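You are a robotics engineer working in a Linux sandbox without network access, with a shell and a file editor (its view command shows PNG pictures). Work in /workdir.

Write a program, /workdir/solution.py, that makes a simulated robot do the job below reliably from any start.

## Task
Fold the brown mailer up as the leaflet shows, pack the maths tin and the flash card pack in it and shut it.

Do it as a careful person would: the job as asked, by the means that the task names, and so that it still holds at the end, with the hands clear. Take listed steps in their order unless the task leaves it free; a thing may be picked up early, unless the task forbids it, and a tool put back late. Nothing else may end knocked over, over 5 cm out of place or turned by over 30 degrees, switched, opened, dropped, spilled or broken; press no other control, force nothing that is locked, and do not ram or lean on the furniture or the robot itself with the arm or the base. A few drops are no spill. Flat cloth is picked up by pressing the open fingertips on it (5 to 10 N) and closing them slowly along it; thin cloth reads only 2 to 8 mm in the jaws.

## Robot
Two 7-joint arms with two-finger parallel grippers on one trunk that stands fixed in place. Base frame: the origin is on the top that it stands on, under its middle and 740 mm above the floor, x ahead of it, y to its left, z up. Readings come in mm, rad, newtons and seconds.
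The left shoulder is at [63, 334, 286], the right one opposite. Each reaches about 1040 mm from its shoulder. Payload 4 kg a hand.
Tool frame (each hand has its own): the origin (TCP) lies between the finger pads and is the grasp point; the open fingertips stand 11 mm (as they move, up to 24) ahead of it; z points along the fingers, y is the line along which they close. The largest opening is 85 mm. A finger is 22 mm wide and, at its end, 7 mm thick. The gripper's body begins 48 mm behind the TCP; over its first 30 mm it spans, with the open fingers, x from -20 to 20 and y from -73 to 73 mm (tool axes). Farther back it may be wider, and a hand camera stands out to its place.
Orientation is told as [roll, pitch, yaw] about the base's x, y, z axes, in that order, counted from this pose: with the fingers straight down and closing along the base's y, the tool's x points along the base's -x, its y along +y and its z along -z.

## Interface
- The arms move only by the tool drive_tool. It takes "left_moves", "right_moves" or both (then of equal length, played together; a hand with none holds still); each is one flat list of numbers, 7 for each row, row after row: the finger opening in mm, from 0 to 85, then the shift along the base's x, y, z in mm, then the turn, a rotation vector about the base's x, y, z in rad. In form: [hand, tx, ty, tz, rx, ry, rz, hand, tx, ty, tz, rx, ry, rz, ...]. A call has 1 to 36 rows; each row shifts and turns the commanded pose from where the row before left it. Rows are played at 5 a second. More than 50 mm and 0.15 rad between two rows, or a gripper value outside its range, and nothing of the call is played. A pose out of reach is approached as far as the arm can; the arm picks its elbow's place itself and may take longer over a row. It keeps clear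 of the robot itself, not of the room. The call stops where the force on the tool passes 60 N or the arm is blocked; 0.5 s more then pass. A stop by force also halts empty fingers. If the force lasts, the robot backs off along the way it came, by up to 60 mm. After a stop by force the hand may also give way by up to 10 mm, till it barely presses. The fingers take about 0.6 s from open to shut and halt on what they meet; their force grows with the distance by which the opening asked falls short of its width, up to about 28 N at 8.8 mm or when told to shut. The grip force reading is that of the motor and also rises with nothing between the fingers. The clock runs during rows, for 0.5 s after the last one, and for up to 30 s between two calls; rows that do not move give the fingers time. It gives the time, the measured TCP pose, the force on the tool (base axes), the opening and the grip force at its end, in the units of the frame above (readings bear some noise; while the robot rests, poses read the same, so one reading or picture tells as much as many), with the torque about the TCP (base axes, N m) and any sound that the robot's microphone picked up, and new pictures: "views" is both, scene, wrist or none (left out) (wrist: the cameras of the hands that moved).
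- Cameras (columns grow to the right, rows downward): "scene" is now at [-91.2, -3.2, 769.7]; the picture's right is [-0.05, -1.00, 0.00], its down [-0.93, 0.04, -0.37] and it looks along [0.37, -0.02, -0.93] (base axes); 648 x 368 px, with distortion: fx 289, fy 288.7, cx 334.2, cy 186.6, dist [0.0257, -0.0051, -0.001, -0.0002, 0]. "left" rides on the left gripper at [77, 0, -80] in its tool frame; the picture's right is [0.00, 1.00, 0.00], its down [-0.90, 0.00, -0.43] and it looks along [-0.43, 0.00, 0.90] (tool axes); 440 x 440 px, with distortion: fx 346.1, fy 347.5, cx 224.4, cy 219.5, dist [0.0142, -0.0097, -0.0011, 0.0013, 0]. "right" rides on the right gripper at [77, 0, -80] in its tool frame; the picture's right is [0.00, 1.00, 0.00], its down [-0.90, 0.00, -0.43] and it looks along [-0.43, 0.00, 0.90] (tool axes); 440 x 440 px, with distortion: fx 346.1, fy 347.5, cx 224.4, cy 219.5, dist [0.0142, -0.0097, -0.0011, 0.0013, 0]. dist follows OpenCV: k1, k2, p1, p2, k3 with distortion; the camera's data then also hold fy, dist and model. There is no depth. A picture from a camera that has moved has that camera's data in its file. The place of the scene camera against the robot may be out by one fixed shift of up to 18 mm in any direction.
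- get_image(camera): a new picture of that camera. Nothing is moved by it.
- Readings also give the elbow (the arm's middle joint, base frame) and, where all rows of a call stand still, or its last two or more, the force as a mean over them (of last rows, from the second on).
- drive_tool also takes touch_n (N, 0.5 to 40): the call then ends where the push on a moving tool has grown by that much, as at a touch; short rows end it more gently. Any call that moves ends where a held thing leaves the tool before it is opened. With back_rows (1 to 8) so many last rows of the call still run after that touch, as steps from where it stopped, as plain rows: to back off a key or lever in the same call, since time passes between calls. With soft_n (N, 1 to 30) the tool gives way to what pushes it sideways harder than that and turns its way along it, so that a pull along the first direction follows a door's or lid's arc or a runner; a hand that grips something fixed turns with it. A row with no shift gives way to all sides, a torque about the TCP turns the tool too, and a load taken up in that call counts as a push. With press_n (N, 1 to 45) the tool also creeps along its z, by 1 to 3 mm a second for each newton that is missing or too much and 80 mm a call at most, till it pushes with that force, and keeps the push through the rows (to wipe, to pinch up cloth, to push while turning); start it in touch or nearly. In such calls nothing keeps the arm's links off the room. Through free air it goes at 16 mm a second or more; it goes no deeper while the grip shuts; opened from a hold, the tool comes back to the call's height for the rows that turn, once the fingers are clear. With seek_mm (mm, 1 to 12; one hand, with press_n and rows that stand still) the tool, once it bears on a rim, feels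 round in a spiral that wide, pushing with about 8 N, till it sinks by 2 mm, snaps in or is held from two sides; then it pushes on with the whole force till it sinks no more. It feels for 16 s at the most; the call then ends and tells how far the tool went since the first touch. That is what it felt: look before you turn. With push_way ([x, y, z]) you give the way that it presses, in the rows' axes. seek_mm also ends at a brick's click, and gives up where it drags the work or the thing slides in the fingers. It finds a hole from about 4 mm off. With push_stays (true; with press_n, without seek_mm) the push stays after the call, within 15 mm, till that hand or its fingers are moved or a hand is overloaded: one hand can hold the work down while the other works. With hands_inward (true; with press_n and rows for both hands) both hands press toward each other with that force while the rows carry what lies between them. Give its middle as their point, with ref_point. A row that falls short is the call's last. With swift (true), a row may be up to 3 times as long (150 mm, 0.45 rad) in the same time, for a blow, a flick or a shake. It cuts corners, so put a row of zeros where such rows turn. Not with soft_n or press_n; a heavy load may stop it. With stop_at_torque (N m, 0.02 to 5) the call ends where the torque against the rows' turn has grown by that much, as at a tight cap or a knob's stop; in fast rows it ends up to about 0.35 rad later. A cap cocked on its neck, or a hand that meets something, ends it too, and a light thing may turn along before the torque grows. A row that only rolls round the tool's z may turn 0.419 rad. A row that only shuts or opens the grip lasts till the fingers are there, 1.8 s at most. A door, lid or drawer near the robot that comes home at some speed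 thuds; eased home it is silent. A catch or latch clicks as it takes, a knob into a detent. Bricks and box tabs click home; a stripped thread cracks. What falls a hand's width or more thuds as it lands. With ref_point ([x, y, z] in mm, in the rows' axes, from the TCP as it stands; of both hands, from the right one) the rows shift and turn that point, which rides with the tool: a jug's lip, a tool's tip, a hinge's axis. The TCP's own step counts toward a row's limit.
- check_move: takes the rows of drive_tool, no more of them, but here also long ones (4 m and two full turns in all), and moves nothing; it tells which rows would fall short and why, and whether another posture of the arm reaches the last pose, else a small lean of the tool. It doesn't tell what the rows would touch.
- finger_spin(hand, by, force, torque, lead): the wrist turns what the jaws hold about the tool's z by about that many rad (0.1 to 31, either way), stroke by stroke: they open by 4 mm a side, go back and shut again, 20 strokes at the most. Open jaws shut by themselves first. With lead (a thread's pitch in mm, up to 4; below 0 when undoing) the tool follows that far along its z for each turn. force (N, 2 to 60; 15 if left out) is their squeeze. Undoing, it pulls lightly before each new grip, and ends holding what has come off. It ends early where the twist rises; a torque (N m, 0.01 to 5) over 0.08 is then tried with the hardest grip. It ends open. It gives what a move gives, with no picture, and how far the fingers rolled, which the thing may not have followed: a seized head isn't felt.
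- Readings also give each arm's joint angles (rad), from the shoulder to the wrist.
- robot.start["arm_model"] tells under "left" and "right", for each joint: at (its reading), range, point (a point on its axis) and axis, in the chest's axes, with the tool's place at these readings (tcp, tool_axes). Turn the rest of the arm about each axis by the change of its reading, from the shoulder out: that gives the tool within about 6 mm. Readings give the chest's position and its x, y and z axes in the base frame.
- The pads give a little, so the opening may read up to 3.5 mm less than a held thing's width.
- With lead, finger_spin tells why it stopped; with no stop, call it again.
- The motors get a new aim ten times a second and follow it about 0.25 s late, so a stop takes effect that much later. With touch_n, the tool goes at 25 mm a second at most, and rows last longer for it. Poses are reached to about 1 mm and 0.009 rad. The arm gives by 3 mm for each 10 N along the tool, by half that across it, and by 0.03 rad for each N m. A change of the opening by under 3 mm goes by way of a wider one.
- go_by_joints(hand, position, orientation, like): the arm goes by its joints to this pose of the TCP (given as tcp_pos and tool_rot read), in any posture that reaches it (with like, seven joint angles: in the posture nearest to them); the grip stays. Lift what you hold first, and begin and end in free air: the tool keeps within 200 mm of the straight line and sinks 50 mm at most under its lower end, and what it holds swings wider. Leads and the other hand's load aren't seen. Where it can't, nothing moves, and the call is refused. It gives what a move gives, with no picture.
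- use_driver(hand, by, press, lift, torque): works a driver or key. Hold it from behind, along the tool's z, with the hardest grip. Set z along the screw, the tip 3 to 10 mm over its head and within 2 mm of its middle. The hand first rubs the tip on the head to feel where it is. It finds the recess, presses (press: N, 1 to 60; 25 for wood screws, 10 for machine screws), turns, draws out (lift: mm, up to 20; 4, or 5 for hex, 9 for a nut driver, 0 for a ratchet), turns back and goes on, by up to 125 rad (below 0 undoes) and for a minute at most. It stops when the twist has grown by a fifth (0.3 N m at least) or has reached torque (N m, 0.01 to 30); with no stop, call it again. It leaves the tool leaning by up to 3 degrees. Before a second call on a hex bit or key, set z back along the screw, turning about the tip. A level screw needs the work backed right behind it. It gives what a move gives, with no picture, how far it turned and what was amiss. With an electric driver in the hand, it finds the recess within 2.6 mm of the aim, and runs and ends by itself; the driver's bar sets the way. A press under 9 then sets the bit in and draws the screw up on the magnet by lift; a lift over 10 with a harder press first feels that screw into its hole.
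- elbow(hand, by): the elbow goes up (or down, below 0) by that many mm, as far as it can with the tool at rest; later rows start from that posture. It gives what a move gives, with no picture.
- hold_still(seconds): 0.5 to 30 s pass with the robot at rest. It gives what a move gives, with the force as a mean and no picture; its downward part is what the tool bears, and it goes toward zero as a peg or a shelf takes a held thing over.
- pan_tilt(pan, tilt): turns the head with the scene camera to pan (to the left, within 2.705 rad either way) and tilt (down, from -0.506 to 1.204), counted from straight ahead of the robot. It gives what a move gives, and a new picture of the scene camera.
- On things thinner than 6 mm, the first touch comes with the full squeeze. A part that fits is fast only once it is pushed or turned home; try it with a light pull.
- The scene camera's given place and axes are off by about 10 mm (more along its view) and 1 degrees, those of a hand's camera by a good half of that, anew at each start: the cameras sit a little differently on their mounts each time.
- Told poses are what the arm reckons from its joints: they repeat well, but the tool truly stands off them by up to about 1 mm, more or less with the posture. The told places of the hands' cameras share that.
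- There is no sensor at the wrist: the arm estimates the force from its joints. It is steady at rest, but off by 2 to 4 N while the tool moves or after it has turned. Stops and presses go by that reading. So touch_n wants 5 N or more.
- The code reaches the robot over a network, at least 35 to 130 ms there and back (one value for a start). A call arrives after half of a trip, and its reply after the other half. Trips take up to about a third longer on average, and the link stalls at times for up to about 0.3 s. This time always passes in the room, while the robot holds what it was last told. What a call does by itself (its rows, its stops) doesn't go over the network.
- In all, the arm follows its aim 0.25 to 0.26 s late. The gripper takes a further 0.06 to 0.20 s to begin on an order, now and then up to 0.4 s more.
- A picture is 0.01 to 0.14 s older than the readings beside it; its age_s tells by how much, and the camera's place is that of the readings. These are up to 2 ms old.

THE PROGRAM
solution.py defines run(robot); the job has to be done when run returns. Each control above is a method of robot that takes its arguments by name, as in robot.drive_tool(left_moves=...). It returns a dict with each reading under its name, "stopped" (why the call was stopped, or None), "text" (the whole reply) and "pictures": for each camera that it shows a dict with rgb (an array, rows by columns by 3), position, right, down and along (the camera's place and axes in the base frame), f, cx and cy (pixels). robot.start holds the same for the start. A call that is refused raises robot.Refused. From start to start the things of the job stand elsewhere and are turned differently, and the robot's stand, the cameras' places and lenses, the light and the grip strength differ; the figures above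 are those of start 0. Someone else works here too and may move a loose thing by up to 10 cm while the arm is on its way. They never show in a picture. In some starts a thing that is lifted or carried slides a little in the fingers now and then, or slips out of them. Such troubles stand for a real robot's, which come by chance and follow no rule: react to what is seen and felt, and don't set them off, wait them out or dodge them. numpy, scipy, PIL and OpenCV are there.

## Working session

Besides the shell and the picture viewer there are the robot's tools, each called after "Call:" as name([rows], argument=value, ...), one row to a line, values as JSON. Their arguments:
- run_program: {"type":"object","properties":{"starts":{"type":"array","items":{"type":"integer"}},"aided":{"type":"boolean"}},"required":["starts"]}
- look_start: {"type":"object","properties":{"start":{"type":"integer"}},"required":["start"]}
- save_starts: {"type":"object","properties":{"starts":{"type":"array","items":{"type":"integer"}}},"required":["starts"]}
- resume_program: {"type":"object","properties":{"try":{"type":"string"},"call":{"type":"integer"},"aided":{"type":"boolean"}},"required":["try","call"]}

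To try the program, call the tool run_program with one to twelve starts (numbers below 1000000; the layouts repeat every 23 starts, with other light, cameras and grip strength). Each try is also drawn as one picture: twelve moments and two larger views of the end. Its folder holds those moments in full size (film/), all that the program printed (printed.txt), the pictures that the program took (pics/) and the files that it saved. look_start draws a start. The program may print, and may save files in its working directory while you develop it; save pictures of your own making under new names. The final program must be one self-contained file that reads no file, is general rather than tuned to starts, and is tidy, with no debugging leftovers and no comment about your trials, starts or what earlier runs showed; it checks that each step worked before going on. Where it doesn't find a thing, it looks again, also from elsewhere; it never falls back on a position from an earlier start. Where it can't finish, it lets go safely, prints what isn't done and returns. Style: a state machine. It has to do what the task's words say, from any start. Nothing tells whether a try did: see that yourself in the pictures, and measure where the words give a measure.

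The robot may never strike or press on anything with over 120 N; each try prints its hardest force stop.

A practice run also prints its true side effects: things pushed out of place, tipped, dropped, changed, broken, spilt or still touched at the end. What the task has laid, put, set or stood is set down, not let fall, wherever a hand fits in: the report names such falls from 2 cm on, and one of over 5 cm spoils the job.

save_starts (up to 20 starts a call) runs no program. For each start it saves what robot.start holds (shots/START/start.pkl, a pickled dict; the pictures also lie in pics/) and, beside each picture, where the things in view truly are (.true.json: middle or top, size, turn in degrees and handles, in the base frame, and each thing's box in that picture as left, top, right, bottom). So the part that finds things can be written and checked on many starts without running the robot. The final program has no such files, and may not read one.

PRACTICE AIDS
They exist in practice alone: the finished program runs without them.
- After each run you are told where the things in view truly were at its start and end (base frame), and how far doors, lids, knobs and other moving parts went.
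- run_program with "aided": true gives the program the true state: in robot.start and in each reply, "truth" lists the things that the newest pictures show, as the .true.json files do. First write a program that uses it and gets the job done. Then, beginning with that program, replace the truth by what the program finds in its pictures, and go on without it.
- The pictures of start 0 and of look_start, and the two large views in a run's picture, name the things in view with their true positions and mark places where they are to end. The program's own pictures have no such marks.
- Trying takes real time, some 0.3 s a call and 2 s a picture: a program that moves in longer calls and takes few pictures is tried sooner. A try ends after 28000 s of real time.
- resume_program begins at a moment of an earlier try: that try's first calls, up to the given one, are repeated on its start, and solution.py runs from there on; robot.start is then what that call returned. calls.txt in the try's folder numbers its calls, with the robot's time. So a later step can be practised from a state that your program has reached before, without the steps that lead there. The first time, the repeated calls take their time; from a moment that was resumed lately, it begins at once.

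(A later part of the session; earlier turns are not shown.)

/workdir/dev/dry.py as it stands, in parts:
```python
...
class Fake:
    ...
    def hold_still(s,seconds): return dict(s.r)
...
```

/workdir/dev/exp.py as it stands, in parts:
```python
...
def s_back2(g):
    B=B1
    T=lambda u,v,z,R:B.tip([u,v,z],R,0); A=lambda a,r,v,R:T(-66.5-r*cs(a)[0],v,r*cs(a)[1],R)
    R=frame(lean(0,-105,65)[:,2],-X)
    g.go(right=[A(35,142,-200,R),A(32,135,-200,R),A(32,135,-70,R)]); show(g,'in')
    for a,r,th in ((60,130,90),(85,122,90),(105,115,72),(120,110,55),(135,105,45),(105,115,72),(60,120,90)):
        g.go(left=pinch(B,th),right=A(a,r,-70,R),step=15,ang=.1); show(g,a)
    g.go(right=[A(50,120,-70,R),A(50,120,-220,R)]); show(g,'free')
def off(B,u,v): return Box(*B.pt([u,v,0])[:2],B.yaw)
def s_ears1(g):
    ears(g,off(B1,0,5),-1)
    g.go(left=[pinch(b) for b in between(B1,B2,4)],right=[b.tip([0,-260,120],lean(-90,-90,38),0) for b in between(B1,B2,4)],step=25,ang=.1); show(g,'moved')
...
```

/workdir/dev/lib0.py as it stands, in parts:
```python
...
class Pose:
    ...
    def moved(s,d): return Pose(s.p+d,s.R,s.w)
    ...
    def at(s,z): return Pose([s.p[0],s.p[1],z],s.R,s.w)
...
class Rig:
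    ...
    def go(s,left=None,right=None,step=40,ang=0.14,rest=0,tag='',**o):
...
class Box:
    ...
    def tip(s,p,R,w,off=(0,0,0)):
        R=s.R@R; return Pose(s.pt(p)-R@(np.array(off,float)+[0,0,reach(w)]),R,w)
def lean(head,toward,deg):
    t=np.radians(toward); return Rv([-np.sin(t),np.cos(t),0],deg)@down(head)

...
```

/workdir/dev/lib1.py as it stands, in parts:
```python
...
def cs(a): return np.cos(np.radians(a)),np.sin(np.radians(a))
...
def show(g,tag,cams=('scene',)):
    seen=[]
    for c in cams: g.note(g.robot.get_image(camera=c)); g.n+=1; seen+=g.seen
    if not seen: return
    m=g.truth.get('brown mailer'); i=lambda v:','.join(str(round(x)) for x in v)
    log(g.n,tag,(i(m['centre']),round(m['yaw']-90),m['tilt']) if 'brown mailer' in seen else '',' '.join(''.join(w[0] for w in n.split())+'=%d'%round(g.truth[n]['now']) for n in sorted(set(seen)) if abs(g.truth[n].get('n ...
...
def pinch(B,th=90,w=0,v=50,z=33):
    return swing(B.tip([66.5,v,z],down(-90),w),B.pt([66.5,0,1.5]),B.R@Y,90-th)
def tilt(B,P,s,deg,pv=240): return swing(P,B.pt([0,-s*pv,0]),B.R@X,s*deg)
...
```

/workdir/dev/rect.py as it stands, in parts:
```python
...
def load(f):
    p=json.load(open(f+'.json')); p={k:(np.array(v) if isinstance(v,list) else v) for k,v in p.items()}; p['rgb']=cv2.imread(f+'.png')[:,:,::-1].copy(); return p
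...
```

```bash
cd /workdir; cat dev/lib1.py; echo ------; cat dev/exp.py; echo ------; cat dev/mk.sh; echo -----; cat dev/dry.py; echo ----; cat dev/last.sh; echo; cat dev/mont.py; cat dev/rect.py
```

```text
X,Y,Z=np.eye(3)
def cs(a): return np.cos(np.radians(a)),np.sin(np.radians(a))
def swing(P,point,axis,deg):
    R=Rv(axis,deg); return Pose(point+R@(P.p-point),R@P.R,P.w)
def show(g,tag,cams=('scene',)):
    seen=[]
    for c in cams: g.note(g.robot.get_image(camera=c)); g.n+=1; seen+=g.seen
    if not seen: return
    m=g.truth.get('brown mailer'); i=lambda v:','.join(str(round(x)) for x in v)
    log(g.n,tag,(i(m['centre']),round(m['yaw']-90),m['tilt']) if 'brown mailer' in seen else '',' '.join(''.join(w[0] for w in n.split())+'=%d'%round(g.truth[n]['now']) for n in sorted(set(seen)) if abs(g.truth[n].get('now',0))>3),'|',*[f"{h[0]} e {i(g.meas(h).p-g.cmd[h].p)} F {i(g.F(h))} w {g.r[h+'_width']}" for h in ('left','right')])
def scoop(g,B,hand,v0,m=-1):
    def P(f,u,z,yaw,roll,ln):
        R=Rv(Z,m*yaw)@Rv(Y,ln)@Rv(X,m*roll)@down(0); f*=m
        return B.tip([66.5+u,v0+f*33.5,z],R,60,(-11,-f*33.5,0))
    go=lambda way,**k:g.go(**{hand:way},**k)
    go([P(1,72,z,4,-.7,-1) for z in (80,30,6)]); go([P(1,70,-1.2,4,-.7,-1),P(1,56.5,-1.2,4,-.7,-1)],step=3,rest=1)
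    go([P(1,56,4.5,4,4.5,-1),P(1,56,5,0,4.7,-1),P(-1,56,-.5,-4,4.7,0)]+[P(-1,54,22*cs(l)[1]-.5,-4,4.7,l) for l in (8,16,25,33)],step=2,ang=.04); show(g,'pivot',(hand,))
    arc=lambda a,r:P(-1,r*cs(a)[0],r*cs(a)[1],0,0,35)
    go([P(-1,52,16,-4,4.7,35),arc(30,52)],step=3,ang=.05)
    go([arc(a,52) for a in (45,60,75,90,102,80,60,45,35)]+[arc(30,90),arc(50,150)],step=12)
def pinch(B,th=90,w=0,v=50,z=33):
    return swing(B.tip([66.5,v,z],down(-90),w),B.pt([66.5,0,1.5]),B.R@Y,90-th)
def tilt(B,P,s,deg,pv=240): return swing(P,B.pt([0,-s*pv,0]),B.R@X,s*deg)
def between(A,B,n): return [Box(*(A.o+(B.o-A.o)*t)[:2],A.yaw+(B.yaw-A.yaw)*t) for t in np.arange(1,n+1)/n]

HAND={-1:'right',1:'left'}
def ears(g,B,s,back=-86,front=66.5):
    go=lambda way,**k:g.go(**{HAND[s]:way},**k)
    R=lean(90*s,90*s,38)
    for e,u0 in ((1,front),(-1,back)):
        up=(abs(u0)-66.5)*.6
        E=lambda a,r=42,dz=0:B.tip([u0-e*r*cs(a)[1],s*(101+r*cs(a)[0]),28+up*max(0,cs(a)[1])+dz],R,0)
        go([E(-25,110,50),E(-30,80),E(-45)]); go([E(a) for a in (0,30,60,90,115,135)],step=12); show(g,'ear')
        go([E(a) for a in (115,90,60,35)]+[E(30,90)],step=15); show(g,'ear free')
def side(g,B,s,up,dn):
    h,o=HAND[s],HAND[-s]
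    go=lambda way,**k:g.go(**{h:way},**k)
    T=lambda x,z,hd=90,ln=42,w=0:B.tip([0,s*(108.2+x),z],lean(hd*s,90*s,ln),w,(0,s*w/2,0))
    A=lambda a,r,**k:T(r*cs(a)[0],r*cs(a)[1],**k)
    go([T(170,70)]); g.go(**{o:up,h:T(165,10)},ang=.06); show(g,'tilt')
    go(T(106,10),step=15); g.go(**{o:dn},ang=.05,step=15); show(g,'under')
    go([A(a,102) for a in (20,40,60,78)],step=15); show(g,'up')
    go([A(78,100,hd=0),T(14,96,0,42,40)]); show(g,'yawed')
    for x,z,ln in ((-8,92,35),(-22,78,30),(-30,62,22),(-33,45,12),(-34,28,0)):
        go(T(x,z,0,ln,40),step=8,ang=.07); show(g,z,('scene',h))
    S=lambda w,x,z:B.tip([0,s*(108.2+x),z],down(0),w)
    go([S(25,-9,20)],step=4); show(g,'25',('scene',h))
    go([S(12,-4,16),S(0,-3.5,16)],step=4,rest=3); show(g,'shut',('scene',h))
------
B0=Box(171,13.6,10); B1=Box(265,10,55); B2=Box(250,-10,20)
def s_front(g):
    B=B0
    g.go(left=[Pose([400,250,300],down(-90),85),Pose([400,200,200],down(0),60)],right=[Pose([400,-200,300],down(90),85),Pose([300,-200,250],down(0),0),Pose([300,-120,200],down(-70),0)])
    H=lambda z:B.tip([-5,-30,z],lean(-90,-90,14),0)
    g.go(right=[H(100),H(10)]); g.go(right=H(-3),step=4,rest=2)
    scoop(g,B,'left',12); show(g,'scooped')
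    g.go(right=[H(80),H(120).moved([30,-100,0]),Pose([400,-250,200],down(-30),0)])
    take(g,B,50)
    g.go(left=[pinch(b) for b in between(B,B1,6)],step=15,ang=.08); show(g,'moved')
def take(g,B,v):
    g.go(left=[pinch(B,55,50,v,z=110),pinch(B,55,50,v)]+[pinch(B,55,0,v)]*4+[pinch(B,90,0,v)],step=20); show(g,'pinched')
    if g.r['left_width']<1 and not DRY: raise Halt()
def s_back(g):
    B=B1
    T=lambda u,v,z,R:B.tip([u,v,z],R,0); A=lambda a,r,v,R:T(-66.5-r*cs(a)[0],v,r*cs(a)[1],R)
    R1=lean(90,-90,73)
    g.go(left=tilt(B,pinch(B,90),-1,12),right=[T(-205,-300,180,down(0)),T(-205,-300,180,lean(90,-90,20)),T(-205,-220,60,R1)],ang=.12); show(g,'tilt')
    g.go(right=[T(-208,-175,14,R1),T(-208,-100,14,R1)],step=15); show(g,'under')
    g.go(left=[pinch(B,90),pinch(B,50),pinch(B,50,50),pinch(B,50,50),pinch(B,50,50,z=100)],step=20,ang=.1); show(g,'released')
    H=lambda z:B.tip([20,40,z],lean(-90,0,12),0)
    g.go(left=[H(90),H(20)]); g.go(left=H(-3),step=5); show(g,'hold')
    for a in (20,45,70,85):
        g.go(right=A(a,142,-100,Rv(Y,a/2)@R1),step=15); show(g,a)
    g.go(right=[A(a,142,v,Rv(Y,a/2)@R1) for a,v in ((60,-100),(35,-100),(35,-200))],step=25); show(g,'free')
    g.go(left=H(90)); take(g,B,50)
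def s_back2(g):
    B=B1
    T=lambda u,v,z,R:B.tip([u,v,z],R,0); A=lambda a,r,v,R:T(-66.5-r*cs(a)[0],v,r*cs(a)[1],R)
    R=frame(lean(0,-105,65)[:,2],-X)
    g.go(right=[A(35,142,-200,R),A(32,135,-200,R),A(32,135,-70,R)]); show(g,'in')
    for a,r,th in ((60,130,90),(85,122,90),(105,115,72),(120,110,55),(135,105,45),(105,115,72),(60,120,90)):
        g.go(left=pinch(B,th),right=A(a,r,-70,R),step=15,ang=.1); show(g,a)
    g.go(right=[A(50,120,-70,R),A(50,120,-220,R)]); show(g,'free')
def off(B,u,v): return Box(*B.pt([u,v,0])[:2],B.yaw)
def s_ears1(g):
    ears(g,off(B1,0,5),-1)
    g.go(left=[pinch(b) for b in between(B1,B2,4)],right=[b.tip([0,-260,120],lean(-90,-90,38),0) for b in between(B1,B2,4)],step=25,ang=.1); show(g,'moved')
def s_side1(g): side(g,off(B2,0,5),-1,tilt(B2,pinch(B2),-1,8),pinch(B2,z=29))
STAGES=[s_front,s_back,s_back2,s_ears1,s_side1]
def run(robot):
    g=Rig(robot)
    for i,f in enumerate(STAGES):
        if i>TO: break
        if i<FROM and not DRY:
            for h in g.cmd: g.cmd[h].w=0 if g.cmd[h].w<14 else g.cmd[h].w
            continue
        try: f(g)
        except Halt: return
        log('==',i,f.__name__,'ends at call',g.n)
------
cd /workdir; cat dev/lib0.py dev/lib1.py dev/exp.py > solution.py; echo "FROM,TO=${1:-0},${2:-99}" >> solution.py; python3 dev/dry.py
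-----
import sys,os,pickle; os.chdir('/tmp'); sys.path.insert(0,'/workdir')
if os.path.exists('log.txt'): os.remove('log.txt')
import solution as S, numpy as np
class Fake:
    def __init__(s): s.start=pickle.load(open('/workdir/shots/16/start.pkl','rb')); s.r=dict(s.start,text='clock',stopped=None); s.dry=True
    def drive_tool(s,**k):
        for h in ('left','right'):
            for r in np.reshape(k.get(h+'_moves',[]),(-1,7)):
                s.r[h+'_tcp_pos']=np.array(s.r[h+'_tcp_pos'])+r[1:4]; s.r[h+'_tool_rot']=S.rpy_of(S.Rot.from_rotvec(r[4:]).as_matrix()@S.rot_of(s.r[h+'_tool_rot'])); s.r[h+'_width']=r[0]
        return dict(s.r)
    def get_image(s,camera): return dict(s.r)
    def hold_still(s,seconds): return dict(s.r)
S.DRY=True; S.run(Fake()); print(''.join(l for l in open('log.txt') if '!!' in l or '==' in l))
----
cd /workdir; cd $(ls -d runs/*|sort -V|tail -1); pwd; cat log.txt | cut -c1-${W:-260}

import sys,cv2,numpy as np,os
# mont.py cols scale gain files...
cols=int(sys.argv[1]); sc=float(sys.argv[2]); g=float(sys.argv[3]); ims=[]
for f in sys.argv[4:]:
    im=cv2.imread(f); im=np.clip(im*g,0,255).astype('uint8'); im=cv2.resize(im,None,fx=sc,fy=sc,interpolation=cv2.INTER_CUBIC if sc>1 else cv2.INTER_AREA)
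    cv2.putText(im,os.path.basename(f)[:-4],(4,16),0,0.5,(0,255,255),1); ims.append(im)
h=max(i.shape[0] for i in ims); w=max(i.shape[1] for i in ims)
out=np.zeros((h*-(-len(ims)//cols),w*cols,3),'uint8')
for k,i in enumerate(ims): out[k//cols*h:k//cols*h+i.shape[0],k%cols*w:k%cols*w+i.shape[1]]=i
cv2.imwrite('/workdir/pics/a.png',out)
from lib0 import *
import json
def load(f):
    p=json.load(open(f+'.json')); p={k:(np.array(v) if isinstance(v,list) else v) for k,v in p.items()}; p['rgb']=cv2.imread(f+'.png')[:,:,::-1].copy(); return p
if __name__=='__main__':
    k=3.; U,V=np.meshgrid(np.arange(140,-335,-1/k),np.arange(255,-20,-1/k),indexing='ij'); a=np.radians(-12)
    P=np.stack([196+U*np.cos(a)-V*np.sin(a),-13+U*np.sin(a)+V*np.cos(a),0*U+3],-1); ims=[]
    for n in ('003','011'):
        p=load(f'/workdir/runs/005_start4/pics/{n}_right'); uv=project(p,P).astype('f4')
        im=cv2.remap(p['rgb'],uv[...,0],uv[...,1],2)[:,:,::-1].copy(); o=im.copy()
        for u in range(-320,140,20): cv2.line(o,(0,int((140-u)*k)),(900,int((140-u)*k)),(255,0,0)); cv2.putText(im,str(u),(0,int((140-u)*k)),0,.4,(0,0,0))
        for v in range(0,255,20): cv2.line(o,(int((255-v)*k),0),(int((255-v)*k),1500),(255,0,0)); cv2.putText(im,str(v),(int((255-v)*k),10),0,.4,(0,0,255))
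        ims.append(cv2.addWeighted(im,.8,o,.2,0))
    cv2.imwrite('/workdir/pics/a.png',np.hstack(ims))
```

```bash
cd /workdir; ls runs; ls runs/026_start16 runs/026_start16/film; ls runs/026_start16/pics | tail -8; ls pics; nproc; python3 -c "import scipy,cv2,numpy;print(scipy.__version__,cv2.__version__,numpy.__version__)"
```

```text
003_start0
004_start9
005_start4
006_start4
007_start4
008_start4
009_start16
010_start16
011_start16
012_start16
013_start16
014_start16
015_start16
016_start16
017_start16
018_start16
019_start16
020_start16
021_start16
022_start16
023_start16
024_start16
025_start16
026_start16
027_start16
runs/026_start16:
calls.txt
film
film.png
log.txt
pics
printed.txt
solution.py

runs/026_start16/film:
00_0s.png
01_21s.png
02_29s.png
03_41s.png
04_51s.png
05_60s.png
06_63s.png
07_73s.png
08_79s.png
09_83s.png
10_86s.png
11_90s.png
056_scene.json
056_scene.png
058_scene.json
058_scene.png
060_scene.json
060_scene.png
062_scene.json
062_scene.png
a.png
m0.png
m1.png
2
1.16.1 4.12.0 2.3.5
```

View /workdir/start0/pics/000_scene.png

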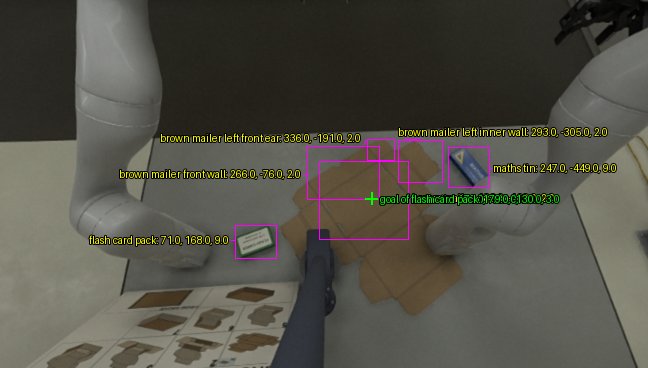

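View /workdir/runs/026_start16/film.png

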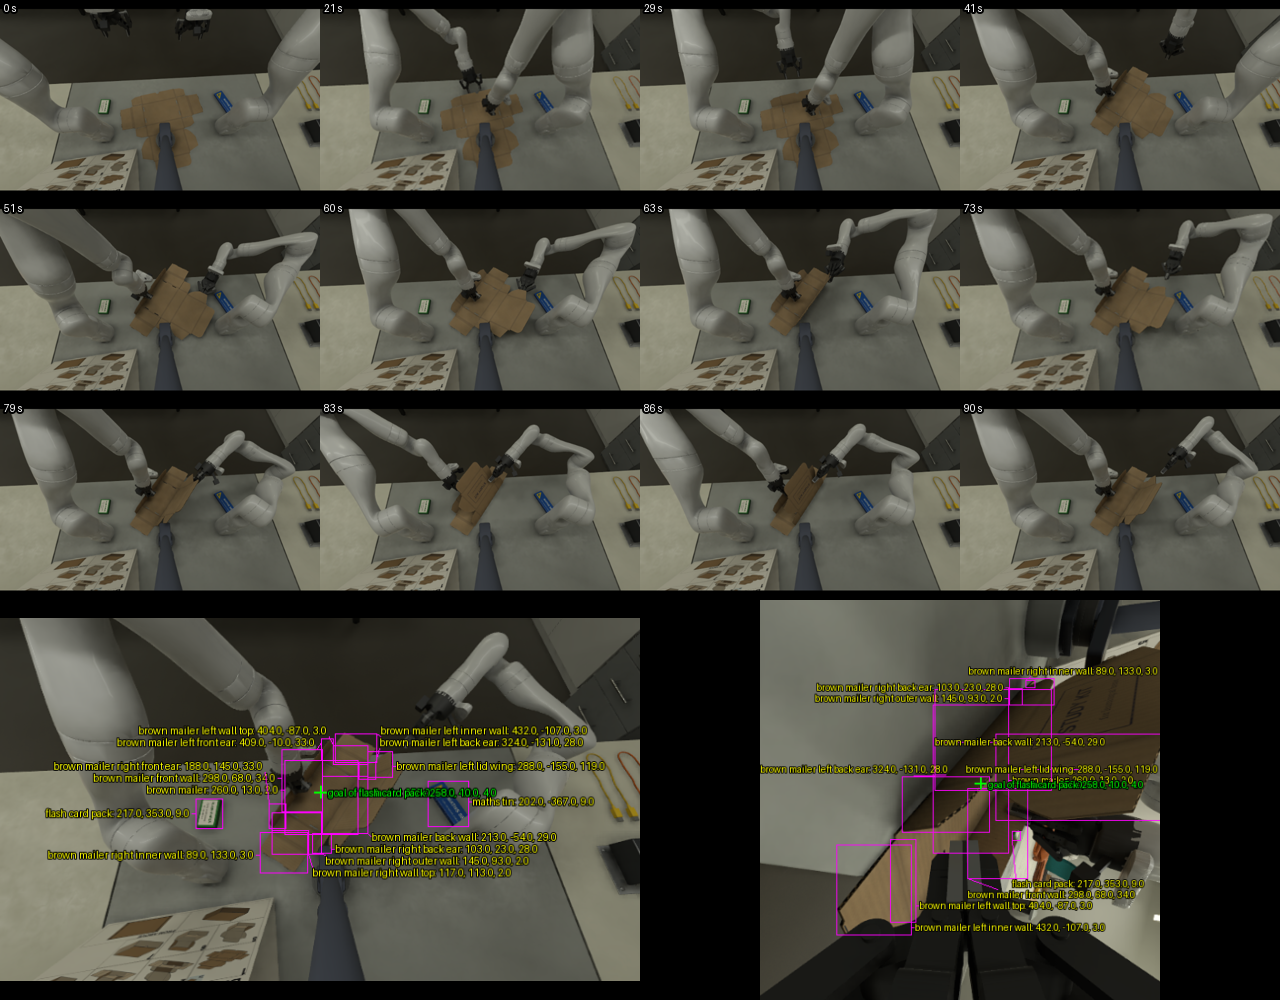

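```bash
cd /workdir; cat runs/026_start16/log.txt | cut -c1-220; cat runs/027_start16/log.txt | cut -c1-400
```

```text
7 pivot ('168,13,2', 11, 0) fw=14 | l e 1,0,0 F 5,-4,0 w 60.5 r e -1,-1,9 F 0,-3,30 w 0.0
10 scooped ('168,13,2', 11, 0) fw=45 | l e -1,-1,1 F 2,-4,0 w 60.5 r e -1,-1,9 F 1,-2,29 w 0.0
13 pinched ('170,15,2', 10, 0) fw=90 | l e -1,-1,2 F 3,-2,2 w 2.7 r e 0,0,-1 F 6,0,2 w 0.0
15 moved ('261,10,2', 55, 0) fw=89 | l e 0,-1,2 F 3,-2,2 w 3.2 r e 0,0,-1 F 8,0,2 w 0.0
== 0 s_front ends at call 15
17 tilt ('256,14,17', 55, 6) fw=90 rwt=4 | l e -1,-1,1 F 3,-1,3 w 2.7 r e 1,0,0 F 2,2,0 w 0.0
19 under ('255,15,17', 55, 6) fw=90 llw=4 rwt=4 | l e -2,0,0 F 2,0,3 w 2.7 r e 4,-2,2 F 6,-3,12 w 0.0
21 released ('257,13,10', 53, 5) fw=50 llw=4 | l e 0,0,2 F 2,-3,0 w 50.0 r e 4,-2,2 F 4,-2,12 w 0.0
24 hold ('257,12,2', 53, 0) bw=9 fw=49 llw=12 l=4 | l e 0,-1,6 F 3,-1,14 w 0.0 r e 3,-2,2 F 5,-1,11 w 0.0
26 20 ('257,12,2', 53, 0) bw=18 fw=49 llw=17 l=8 | l e 0,-1,7 F 2,-1,15 w 0.0 r e 1,0,-2 F 2,1,-2 w 0.0
28 45 ('256,12,2', 53, 0) bw=46 fw=49 llw=17 l=8 | l e 0,-1,6 F 2,-2,14 w 0.0 r e 1,-1,-1 F -2,0,0 w 0.0
30 70 ('256,12,2', 53, 0) bw=74 fw=49 llw=18 l=6 | l e 0,-1,6 F 1,-1,14 w 0.0 r e 2,-1,-1 F 3,-1,0 w 0.0
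32 85 ('256,12,2', 53, 0) bw=89 fw=49 llw=19 l=6 | l e 0,-1,6 F 2,-1,15 w 0.0 r e 2,-1,0 F 3,-1,3 w 0.0
34 free ('256,12,2', 53, 0) bw=35 fw=49 llw=6 | l e 0,-1,6 F 2,-1,15 w 0.0 r e 1,-1,0 F 1,2,3 w 0.0
37 pinched ('261,13,2', 55, 1) bw=33 fw=89 llw=6 | l e 1,0,1 F 3,-3,0 w 2.7 r e 1,-1,0 F 2,3,1 w 0.0
== 1 s_back ends at call 37
39 in ('252,15,2', 50, 0) bw=38 fw=90 llw=44 | l e -2,2,1 F 1,0,-1 w 4.3 r e 2,-2,-1 F 0,-1,-3 w 0.0
41 60 ('261,13,3', 55, 1) bw=65 fw=89 llw=22 l=3 | l e 0,0,1 F 3,-1,-2 w 2.7 r e 2,-1,-1 F -2,1,0 w 0.0
43 85 ('261,13,3', 55, 1) bw=88 fw=90 llw=19 l=4 | l e 0,0,0 F 4,-1,-2 w 3.2 r e 2,-1,-1 F -3,-1,-1 w 0.0
45 105 ('262,13,2', 56, 0) bw=109 fw=72 llw=19 l=4 | l e 1,0,1 F 4,-1,-1 w 3.2 r e 3,-2,-1 F -3,-2,-1 w 0.0
47 120 ('262,14,2', 56, 0) bw=124 fw=55 llw=19 l=4 | l e 1,0,0 F 4,0,-2 w 3.2 r e 2,-1,-1 F -3,0,0 w 0.0
49 135 ('262,14,2', 56, 0) bw=137 fw=45 llw=19 l=9 | l e 1,1,1 F 4,1,-4 w 3.2 r e 3,-2,0 F -1,-2,6 w 0.0
51 105 ('261,14,2', 55, 0) bw=110 fw=71 llw=19 l=4 | l e 1,1,1 F 3,-1,0 w 3.2 r e 2,-1,-1 F -1,2,-1 w 0.0
53 60 ('260,13,2', 55, 1) bw=68 fw=89 llw=19 | l e 1,0,1 F 2,-2,1 w 2.7 r e 1,-1,-1 F -1,1,-1 w 0.0
55 free ('260,13,2', 55, 1) bw=62 fw=89 llw=19 | l e 1,0,1 F 3,-2,1 w 2.7 r e 2,-2,-1 F 0,2,0 w 0.0
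== 2 s_back2 ends at call 55
1    >> ['right hand out of reach, approached as far as the arm can: row 3 (row 3: joint 6, 7 at its end (1 is at the shoulder); short by 14.0 mm and 0.087 rad)']
```

```bash
cd /workdir; python3 - <<'E'
import re
s=open('dev/exp.py').read()
s=s.replace("def s_ears1(g):\n","def s_ears1(g):\n    g.go(right=[B1.tip([-100,-280,160],lean(0,-105,30),0),B1.tip([0,-260,160],lean(-45,-90,25),0),B1.tip([60,-240,120],lean(-90,-90,38),0)],tag='via')\n")
open('dev/exp.py','w').write(s)
import pickle
st=pickle.load(open('shots/16/start.pkl','rb'))
print(st['arm_model'])
E
sh dev/mk.sh 3
```

```text
{'left': {'at': [-0.0356, 0.22829, -0.52918, 1.531, 0.11624, 1.41337, 2.64103], 'range': [[-3.05433, 3.05433], [-2.19911, 2.19911], [-3.05433, 3.05433], [0.03491, 2.53073], [-3.05433, 3.05433], [-2.04204, 2.04204], [-3.05433, 3.05433]], 'point': [[60.0, 330.0, -128.3], [59.8, 335.4, 0.0], [107.1, 343.4, 205.0], [151.8, 339.5, 410.6], [329.5, 235.1, 378.7], [421.2, 184.8, 362.2], [421.2, 184.7, 194.7]], 'axis': [[0.0, 0.0, -1.0], [-0.0356, 0.9994, 0.0], [0.2261, 0.0081, 0.9741], [0.4607, 0.8802, -0.1142], [0.8666, -0.4739, -0.1564], [0.4798, 0.8774, 0.0003], [0.0004, 0.0001, -1.0]], 'slides': [False, False, False, False, False, False, False], 'tcp': [421.2, 184.7, 52.7], 'tool_axes': [[-1.0, 0.0, -0.0004], [0.0, 1.0, 0.0001], [0.0004, 0.0001, -1.0]]}, 'right': {'at': [-0.02269, 0.36495, -0.67911, 1.56416, 0.23789, 1.29346, 2.45428], 'range': [[-3.05433, 3.05433], [-2.19911, 2.19911], [-3.05433, 3.05433], [0.03491, 2.53073], [-3.05433, 3.05433], [-2.04204, 2.04204], [-3.05433, 3.05433]], 'point': [[60.0, -330.0, -128.3], [59.9, -335.4, 0.0], [134.8, -343.4, 196.6], [206.3, -340.1, 394.5], [357.5, -207.6, 339.3], [436.2, -142.7, 310.5], [436.6, -142.7, 143.1]],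 'axis': [[0.0, 0.0, 1.0], [0.0226, 0.9997, 0.0], [-0.3569, 0.0081, -0.9341], [-0.569, 0.7912, 0.2242], [-0.7432, -0.6114, 0.2716], [-0.6359, 0.7718, -0.0027], [-0.0034, 0.0007, 1.0]], 'slides': [False, False, False, False, False, False, False], 'tcp': [437.1, -142.8, 1.0], 'tool_axes': [[-1.0, -0.0019, -0.0034], [-0.0019, 1.0, -0.0007], [0.0034, -0.0007, -1.0]]}}
== 0 s_front ends at call 15
== 1 s_back ends at call 37
== 2 s_back2 ends at call 55
== 3 s_ears1 ends at call 68
== 4 s_side1 ends at call 99
```

Call:
resume_program(try="026_start16", call=55, aided=true)

```text
start 16: the program ran to its end; ended at 134 s after 36 calls; force stops 1, the hardest at 62 N; side effects: kit box front is still touched; kit box left inner is still touched; picture: runs/028_start16/film.png
truly, at the start (base frame, mm): brown mailer middle [171.0, 14.0, 2.0], turned 100.0 degrees; maths tin middle [202.0, -367.0, 9.0], turned -158.0 degrees; brown mailer inside top [167.0, 13.0, 3.0], turned 100.0 degrees; flash card pack middle [217.0, 353.0, 9.0], turned 176.0 degrees; brown mailer left front ear middle [290.0, -103.0, 2.0], turned to -0.0 degrees (shut 90.0, open 0.0); brown mailer left inner wall middle [207.0, -192.0, 2.0], turned to 0.0 degrees (shut 90.0, open 0.0); brown mailer left wall top middle [201.0, -159.0, 2.0], turned to 0.0 degrees (shut 90.0, open 0.0); brown mailer front wall middle [268.0, 30.0, 2.0], turned to 0.0 degrees (shut 90.0, open 0.0); brown mailer left outer wall middle [195.0, -124.0, 2.0], turned to 0.0 degrees (shut 90.0, open 0.0); brown mailer right front ear middle [244.0, 163.0, 2.0], turned to -0.0 degrees (shut 90.0, open 0.0); brown mailer right outer wall middle [147.0, 152.0, 2.0], turned to 0.0 degrees (shut 90.0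, open 0.0); brown mailer right wall top middle [141.0, 186.0, 2.0], turned to 0.0 degrees (shut 90.0, open 0.0); brown mailer left back ear middle [99.0, -136.0, 2.0], turned to 0.0 degrees (shut 90.0, open 0.0); brown mailer right inner wall middle [136.0, 220.0, 2.0], turned to 0.0 degrees (shut 90.0, open 0.0)
truly, at the end (base frame, mm): brown mailer middle [247.0, -1.0, 2.0], turned 109.0 degrees; maths tin middle [202.0, -367.0, 9.0], turned -158.0 degrees; brown mailer inside top [243.0, -2.0, 3.0], turned 109.0 degrees; flash card pack middle [217.0, 353.0, 9.0], turned 176.0 degrees; brown mailer left wall top middle [281.0, -100.0, 67.0], turned to 34.0 degrees (shut 90.0, open 0.0); brown mailer left inner wall middle [271.0, -70.0, 77.0], turned to 42.8 degrees (shut 90.0, open 0.0); brown mailer left outer wall middle [282.0, -103.0, 33.0], turned to 90.8 degrees (shut 90.0, open 0.0); brown mailer front wall middle [309.0, 21.0, 33.0], turned to 89.8 degrees (shut 90.0, open 0.0); brown mailer left front ear middle [314.0, -80.0, 32.0], turned to 104.6 degrees (shut 90.0, open 0.0); brown mailer left back ear middle [224.0, -111.0, 42.0], turned to 106.0 degrees (shut 90.0, open 0.0); brown mailer right front ear middle [265.0, 148.0, 32.0], turned to -0.1 degrees (shut 90.0, open 0.0); brown mailer right outer wall middle [200.0, 131.0, 2.0], turned to 0.7 degrees (shut 90.0, open 0.0); brown mailer left lid wing middle [167.0, -155.0, 117.0], turned to 23.9 degrees (shut 90.0, open 0.0); brown mailer back wall middle [168.0, -28.0, 29.0], turned to 58.6 degrees (shut 90.0, open 0.0); brown mailer right wall top middle [189.0, 164.0, 2.0], turned to 1.2 degrees (shut 90.0, open 0.0); brown mailer lid middle [121.0, -45.0, 111.0], turned to -0.4 degrees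 (shut 90.0, open 0.0)
truly, parts that move: brown mailer left front ear turns from 90 (shut) to 0 (open) degrees: -0 at the start, -0 to 151.8 on the way, 104.6 at the end; brown mailer left inner wall turns from 90 (shut) to 0 (open) degrees: 0 at the start, 0 to 42.8 on the way, 42.8 at the end; brown mailer left wall top turns from 90 (shut) to 0 (open) degrees: 0 at the start, 0 to 46 on the way, 34 at the end; brown mailer front wall turns from 90 (shut) to 0 (open) degrees: 0 at the start, 0 to 90.1 on the way, 89.8 at the end; brown mailer left outer wall turns from 90 (shut) to 0 (open) degrees: 0 at the start, 0 to 90.9 on the way, 90.8 at the end; brown mailer right front ear turns from 90 (shut) to 0 (open) degrees: -0 at the start, -0.1 to 0.2 on the way, -0.1 at the end; brown mailer right outer wall turns from 90 (shut) to 0 (open) degrees: 0 at the start, 0 to 2 on the way, 0.7 at the end; brown mailer right wall top turns from 90 (shut) to 0 (open) degrees: 0 at the start, 0 to 3.3 on the way, 1.2 at the end
```

```bash
. /workdir/dev/last.sh
```

```text
/workdir/runs/028_start16
1 via t=96.9 r p [508.  -85.6 138.8] err [-0.   1.3  0. ] 0.1d F [6.1 0.3 4.1] w 0.0 q [-0.   1.  -0.6  1.1 -0.   1.5 -1. ] 
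4 ear ('261,14,2', 55, 1) bw=60 fw=89 lfe=152 llw=19 | l e 0,1,0 F 2,-1,1 w 2.7 r e 0,0,0 F 5,-2,4 w 0.0
6 ear free ('260,13,2', 55, 1) bw=59 fw=89 lfe=77 llw=19 | l e 0,0,0 F 4,-2,1 w 2.7 r e 0,1,0 F 7,1,4 w 0.0
9 ear ('250,15,2', 49, 0) bw=66 fw=89 lbe=130 lfe=77 llw=53 | l e -3,1,0 F -2,1,1 w 4.3 r e 1,1,0 F 9,0,4 w 0.0
11 ear free ('259,13,2', 55, 1) bw=60 fw=89 lbe=66 lfe=77 llw=24 | l e 0,0,0 F 3,-2,2 w 3.2 r e -1,1,0 F 6,1,3 w 0.0
13 moved ('249,-4,2', 20, 0) bw=59 fw=90 lbe=66 lfe=77 | l e 1,0,1 F 4,-2,0 w 2.7 r e -2,2,0 F 5,1,3 w 0.0
== 3 s_ears1 ends at call 13
16 tilt ('247,-2,28', 20, 9) bw=59 fw=85 lbe=66 lfe=77 rwt=3 | l e 0,1,0 F 4,-1,1 w 2.7 r e -1,2,0 F 3,0,3 w 0.0
19 under ('247,-3,2', 20, 0) bw=59 fw=90 lbe=66 lfe=77 liw=8 low=12 lwt=9 | l e 0,1,4 F 2,0,10 w 2.7 r e 0,2,-1 F 4,1,4 w 0.0
21 up ('247,-4,2', 20, 0) bw=56 fw=90 lbe=83 lfe=89 liw=5 llw=24 low=79 lwt=6 | l e 0,0,4 F 0,1,11 w 2.7 r e -2,2,0 F 5,-1,4 w 0.0
23 yawed ('247,-4,2', 20, 0) bw=55 fw=90 lbe=85 lfe=89 liw=4 llw=24 low=82 lwt=5 | l e 0,0,3 F 1,0,14 w 2.7 r e -1,1,0 F 3,2,4 w 40.0
26 92 ('247,-3,2', 20, 0) bw=55 fw=90 lbe=93 lfe=90 liw=9 llw=24 low=90 lwt=12 | l e 0,0,3 F 2,0,13 w 2.7 r e -1,1,0 F 3,-2,3 w 40.0
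29 78 ('247,-3,2', 20, 0) bw=56 fw=90 lbe=103 lfe=90 liw=13 llw=24 low=90 lwt=46 | l e 0,0,3 F 1,1,10 w 2.7 r e 0,1,1 F 5,-1,6 w 40.0
32 62 ('247,-3,2', 20, 0) bw=57 fw=90 lbe=106 lfe=90 liw=33 llw=24 low=90 lwt=41 | l e 0,0,3 F 3,-2,10 w 2.7 r e -2,6,10 F 0,8,34 w 45.6
35 45 ('247,-3,2', 20, 0) bw=58 fw=90 lbe=105 lfe=96 liw=41 llw=24 low=91 lwt=35 | l e 0,0,3 F 2,0,9 w 2.7 r e 1,1,5 F 9,-2,17 w 45.6
36  t=134.0 r p [282.9 -96.9  71.8] err [ 2.4 -3.1 21.3] 5.1d F [ 7.3 -1.1  8.6] w 44.3 q [ 0.5  0.5 -0.3  2.3  0.2  0.4 -0.6] stopped in row 3 (right hand): the force on the tool passed its limit at 62 N (the readings are from after the
36    >> ['stopped in row 3 (right hand): the force on the tool passed its limit at 62 N (the readings are from after the stop); the commanded pose is now the measured one']
```

```bash
cd /workdir/runs/028_start16; ls pics/*.png | tr '\n' ' '; python3 ../../dev/mont.py 2 1.4 1.6 pics/*right.png
```

```text
pics/070_scene.png pics/075_scene.png pics/077_scene.png pics/080_scene.png pics/082_scene.png pics/084_scene.png pics/087_scene.png pics/090_scene.png pics/092_scene.png pics/094_scene.png pics/096_scene.png pics/097_right.png pics/099_scene.png pics/100_right.png pics/102_scene.png pics/103_right.png pics/105_scene.png pics/106_right.png 
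```

View /workdir/pics/a.png

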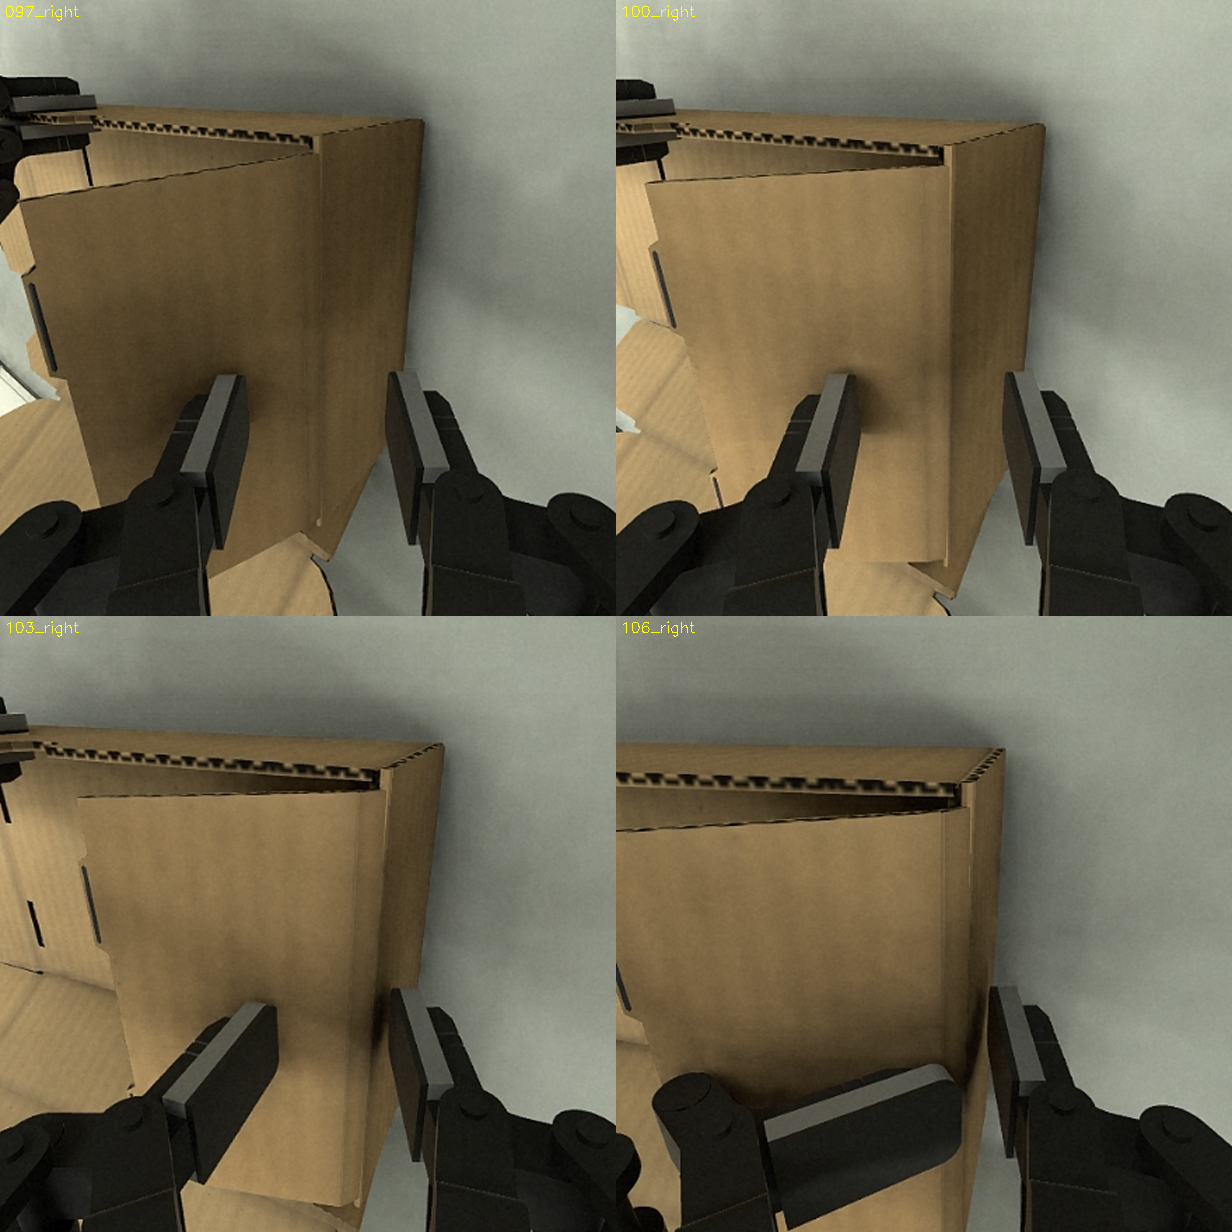

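```bash
cd /workdir; python3 - <<'E'
s=open('dev/exp.py').read()
a=s.index("def s_back(g)"); b=s.index("def off(")
s=s[:a]+'''def LIFT(a,r,v,L,B=B1): return B.tip([-66.5-r*cs(a)[0]-8*cs(a)[1],v,r*cs(a)[1]+3-5*cs(a)[0]],lean(50,-130,L),0)
def s_back(g):
    B=B1
    P=LIFT(0,170,-75,70).at(18+8); out=B.R@[*cs(-130),0]
    g.go(left=tilt(B,pinch(B,90),-1,9),right=[LIFT(0,170,-75,25).moved(out*60+[120,0,0]).at(230),P.moved(out*60+[60,0,0]).at(100),P.moved(out*55)],ang=.12); show(g,'tilt')
    g.go(right=P,step=15); show(g,'under',('scene','right'))
    g.go(left=[pinch(B,90),pinch(B,50),pinch(B,50,50),pinch(B,50,50),pinch(B,50,50,z=90)],step=20,ang=.1); show(g,'released')
    H=lambda z,u=0:B.tip([40+u,-20,z],lean(-90,0,42),0)
    g.go(left=[H(80,40),H(20)]); g.go(left=H(0),step=5); show(g,'hold')
    for a,r,v,L in ((30,170,-75,70),(60,170,-70,68),(90,160,-55,60),(115,135,-40,48),(135,115,-30,38)):
        g.go(right=LIFT(a,r,v,L),step=15); show(g,a)
    g.go(left=[H(20,20),H(110,130)],step=25); show(g,'left out')
    for a,r,v,L in ((150,110,-30,30),(165,105,-30,20),(172,105,-30,20),(177,105,-30,20),(150,105,-30,30),(125,105,-30,38),(100,105,-30,50),(75,105,-30,60)):
        g.go(right=LIFT(a,r,v,L),step=10); show(g,a)
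'''+s[b:]
s=s.replace("s_back,s_back2,","s_back,")
open('dev/exp.py','w').write(s)
E
sh dev/mk.sh 1 1
```

```text
== 0 s_front ends at call 15
   !! wrist near shoulder right 246
== 1 s_back ends at call 53
```

Call:
resume_program(try="026_start16", call=15, aided=true)

```text
start 16: the program ran to its end; ended at 78 s after 38 calls; force stops 0; side effects: none; picture: runs/029_start16/film.png
truly, at the start (base frame, mm): brown mailer middle [171.0, 14.0, 2.0], turned 100.0 degrees; maths tin middle [202.0, -367.0, 9.0], turned -158.0 degrees; brown mailer inside top [167.0, 13.0, 3.0], turned 100.0 degrees; flash card pack middle [217.0, 353.0, 9.0], turned 176.0 degrees; brown mailer left front ear middle [290.0, -103.0, 2.0], turned to -0.0 degrees (shut 90.0, open 0.0); brown mailer left inner wall middle [207.0, -192.0, 2.0], turned to 0.0 degrees (shut 90.0, open 0.0); brown mailer left wall top middle [201.0, -159.0, 2.0], turned to 0.0 degrees (shut 90.0, open 0.0); brown mailer front wall middle [268.0, 30.0, 2.0], turned to 0.0 degrees (shut 90.0, open 0.0); brown mailer left outer wall middle [195.0, -124.0, 2.0], turned to 0.0 degrees (shut 90.0, open 0.0); brown mailer right front ear middle [244.0, 163.0, 2.0], turned to -0.0 degrees (shut 90.0, open 0.0); brown mailer right outer wall middle [147.0, 152.0, 2.0], turned to 0.0 degrees (shut 90.0, open 0.0); brown mailer right wall top middle [141.0, 186.0, 2.0], turned to 0.0 degrees (shut 90.0, open 0.0); brown mailer left back ear middle [99.0, -136.0, 2.0], turned to 0.0 degrees (shut 90.0, open 0.0); brown mailer right inner wall middle [136.0, 220.0, 2.0], turned to 0.0 degrees (shut 90.0, open 0.0)
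truly, at the end (base frame, mm): brown mailer middle [268.0, 18.0, 2.0], turned 146.0 degrees; maths tin middle [182.0, -322.0, 9.0], turned -143.0 degrees; flash card pack middle [217.0, 353.0, 9.0], turned 176.0 degrees; brown mailer lid middle [241.0, -23.0, 126.0], turned to 21.2 degrees (shut 90.0, open 0.0); brown mailer back wall middle [230.0, -39.0, 33.0], turned to 87.4 degrees (shut 90.0, open 0.0); brown mailer left lid wing middle [342.0, -89.0, 127.0], turned to 1.0 degrees (shut 90.0, open 0.0); brown mailer left back ear middle [337.0, -120.0, 31.0], turned to -14.8 degrees (shut 90.0, open 0.0); brown mailer front wall middle [322.0, 98.0, 11.0], turned to 17.5 degrees (shut 90.0, open 0.0); brown mailer tuck flap middle [257.0, 1.0, 214.0], turned to -1.3 degrees (shut 90.0, open 0.0); brown mailer left front ear middle [433.0, 22.0, 11.0], turned to -0.0 degrees (shut 90.0, open 0.0); brown mailer right lid wing middle [141.0, 45.0, 127.0], turned to 1.2 degrees (shut 90.0, open 0.0); brown mailer left outer wall middle [384.0, -60.0, 2.0], turned to 0.0 degrees (shut 90.0, open 0.0); brown mailer right back ear middle [115.0, 29.0, 31.0], turned to -14.8 degrees (shut 90.0, open 0.0); brown mailer right front ear middle [209.0, 172.0, 11.0], turned to 0.0 degrees (shut 90.0, open 0.0); brown mailer left inner wall middle [442.0, -99.0, 2.0], turned to -0.0 degrees (shut 90.0, open 0.0); brown mailer right outer wall middle [152.0, 95.0, 2.0], turned to 0.0 degrees (shut 90.0, open 0.0)
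truly, parts that move: brown mailer left front ear turns from 90 (shut) to 0 (open) degrees: -0 at the start, -0 to -0 on the way, -0 at the end; brown mailer left inner wall turns from 90 (shut) to 0 (open) degrees: 0 at the start, 0 to 0 on the way, -0 at the end; brown mailer left wall top turns from 90 (shut) to 0 (open) degrees: 0 at the start, 0 to 0 on the way, -0 at the end; brown mailer front wall turns from 90 (shut) to 0 (open) degrees: 0 at the start, 0 to 89.5 on the way, 17.5 at the end; brown mailer left outer wall turns from 90 (shut) to 0 (open) degrees: 0 at the start, 0 to 1.8 on the way, 0 at the end; brown mailer right front ear turns from 90 (shut) to 0 (open) degrees: -0 at the start, -0 to 0.1 on the way, 0 at the end; brown mailer right outer wall turns from 90 (shut) to 0 (open) degrees: 0 at the start, 0 to 2 on the way, 0 at the end; brown mailer right wall top turns from 90 (shut) to 0 (open) degrees: 0 at the start, 0 to 3.1 on the way, 0.9 at the end
```

```bash
. /workdir/dev/last.sh
```

```text
/workdir/runs/029_start16
2 tilt ('261,14,30', 55, 9) fw=85 | l e 0,0,-1 F 3,-1,-1 w 2.7 r e -1,0,-2 F 2,2,3 w 0.0
5 under ('260,14,30', 55, 10) bw=3 fw=85 rwt=3 | l e 0,1,-1 F 2,0,0 w 2.7 r e -1,0,-2 F 2,1,1 w 0.0
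7 released ('262,12,7', 54, 4) fw=48 | l e 1,1,0 F 2,-2,-1 w 50.0 r e -1,0,-1 F 1,1,0 w 0.0
10 hold ('262,12,4', 54, 2) bw=6 fw=23 l=4 | l e 1,1,6 F 1,1,18 w 0.0 r e -1,0,-1 F 1,1,-1 w 0.0
12 30 ('262,13,11', 54, 9) bw=13 fw=31 l=8 | l e 1,1,7 F 2,2,21 w 0.0 r e -1,0,-2 F 3,0,-1 w 0.0
14 60 ('262,13,12', 54, 9) bw=42 fw=31 l=11 | l e 1,1,7 F 2,2,22 w 0.0 r e -1,0,-1 F 2,1,-2 w 0.0
16 90 ('262,12,6', 54, 4) bw=81 fw=25 l=9 | l e 1,1,6 F 2,0,18 w 0.0 r e -1,0,-1 F 0,0,0 w 0.0
18 115 ('262,12,2', 54, 0) bw=110 fw=21 l=8 | l e 1,1,6 F 2,0,16 w 0.0 r e -1,1,-1 F 3,0,0 w 0.0
20 135 ('262,12,2', 54, 0) bw=132 fw=21 l=6 | l e 1,1,6 F 2,0,16 w 0.0 r e 0,0,-2 F 4,1,1 w 0.0
22 left out ('269,21,2', 56, 0) bw=127 fw=36 l=5 | l e 0,1,0 F 2,-2,-1 w 0.0 r e 0,0,-1 F 2,2,3 w 0.0
24 150 ('270,22,1', 56, 0) bw=139 fw=36 lbe=-4 l=14 rbe=-4 | l e 0,1,0 F 2,-2,-1 w 0.0 r e -1,0,1 F 2,0,9 w 0.0
26 165 ('270,22,2', 56, 0) bw=144 fw=17 lbe=-13 l=43 rbe=-13 | l e 0,1,0 F 2,-2,-1 w 0.0 r e -2,0,6 F -1,-3,18 w 0.0
28 172 ('270,22,2', 56, 0) bw=148 lbe=-23 l=45 rbe=-23 tf=-8 | l e 0,1,0 F 3,-2,-1 w 0.0 r e -1,1,11 F 0,-2,31 w 0.0
30 177 ('270,22,2', 56, 0) bw=151 lbe=-31 l=40 rbe=-31 tf=-8 | l e 0,1,0 F 2,-2,-1 w 0.0 r e -1,1,17 F -2,-6,44 w 0.0
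32 150 ('266,15,2', 56, 0) bw=139 fw=17 lbe=-15 l=26 rbe=-15 | l e 0,1,0 F 2,-2,-1 w 0.0 r e 0,1,-2 F 3,3,1 w 0.0
34 125 ('268,17,2', 56, 0) bw=111 fw=18 lbe=-15 l=23 rbe=-15 | l e 0,1,0 F 2,-2,-1 w 0.0 r e -1,0,-2 F 4,2,2 w 0.0
36 100 ('268,18,2', 56, 0) bw=87 fw=18 lbe=-15 l=21 rbe=-15 | l e 0,1,0 F 2,-2,-1 w 0.0 r e -1,0,-2 F 4,1,2 w 0.0
   !! wrist near shoulder right 246
38 75 ('268,18,2', 56, 0) bw=87 fw=18 lbe=-15 l=21 rbe=-15 | l e 0,1,0 F 2,-2,-1 w 0.0 r e -1,0,-2 F 2,1,0 w 0.0
== 1 s_back ends at call 38
```

```bash
cd /workdir; python3 - <<'E'
s=open('dev/exp.py').read()
b=s.index("def off(")
s=s[:b]+'''def s_back2(g):
    B=B1; Bo=off(B1,0,5); L=lambda *a:LIFT(*a,B=Bo); out=B.R@[*cs(-130),0]
    g.go(right=[L(22,170,-75,70).moved(out*70),L(22,170,-75,70)]); show(g,'in')
    g.go(right=[L(60,150,-70,68),L(80,110,-55,62),L(95,52,-30,58)],step=20); show(g,'95')
    def stroke(way,tag): g.go(left=[pinch(B,w[-1]) for w in way],right=[L(w[0],52,-30,w[1]) for w in way],step=10,ang=.1); show(g,tag)
    back=[(120,48,55),(100,56,75),(80,62,90),(62,70,90)]
    stroke([(115,50,60),(137,38,45)],137); g.robot.hold_still(seconds=20); g.n+=1; stroke(back,'rest after 20 s')
    for a in (146,154,162):
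        stroke([(95,58,80),(115,50,60),(137,38,45),(a,30,38)],a); stroke(back,'rest')
'''+s[b:]
s=s.replace("s_back,","s_back,s_back2,")
open('dev/exp.py','w').write(s)
E
sh dev/mk.sh 2 2
```

```text
== 0 s_front ends at call 15
   !! wrist near shoulder right 246
== 1 s_back ends at call 53
   !! wrist near shoulder right 246
== 2 s_back2 ends at call 74
```

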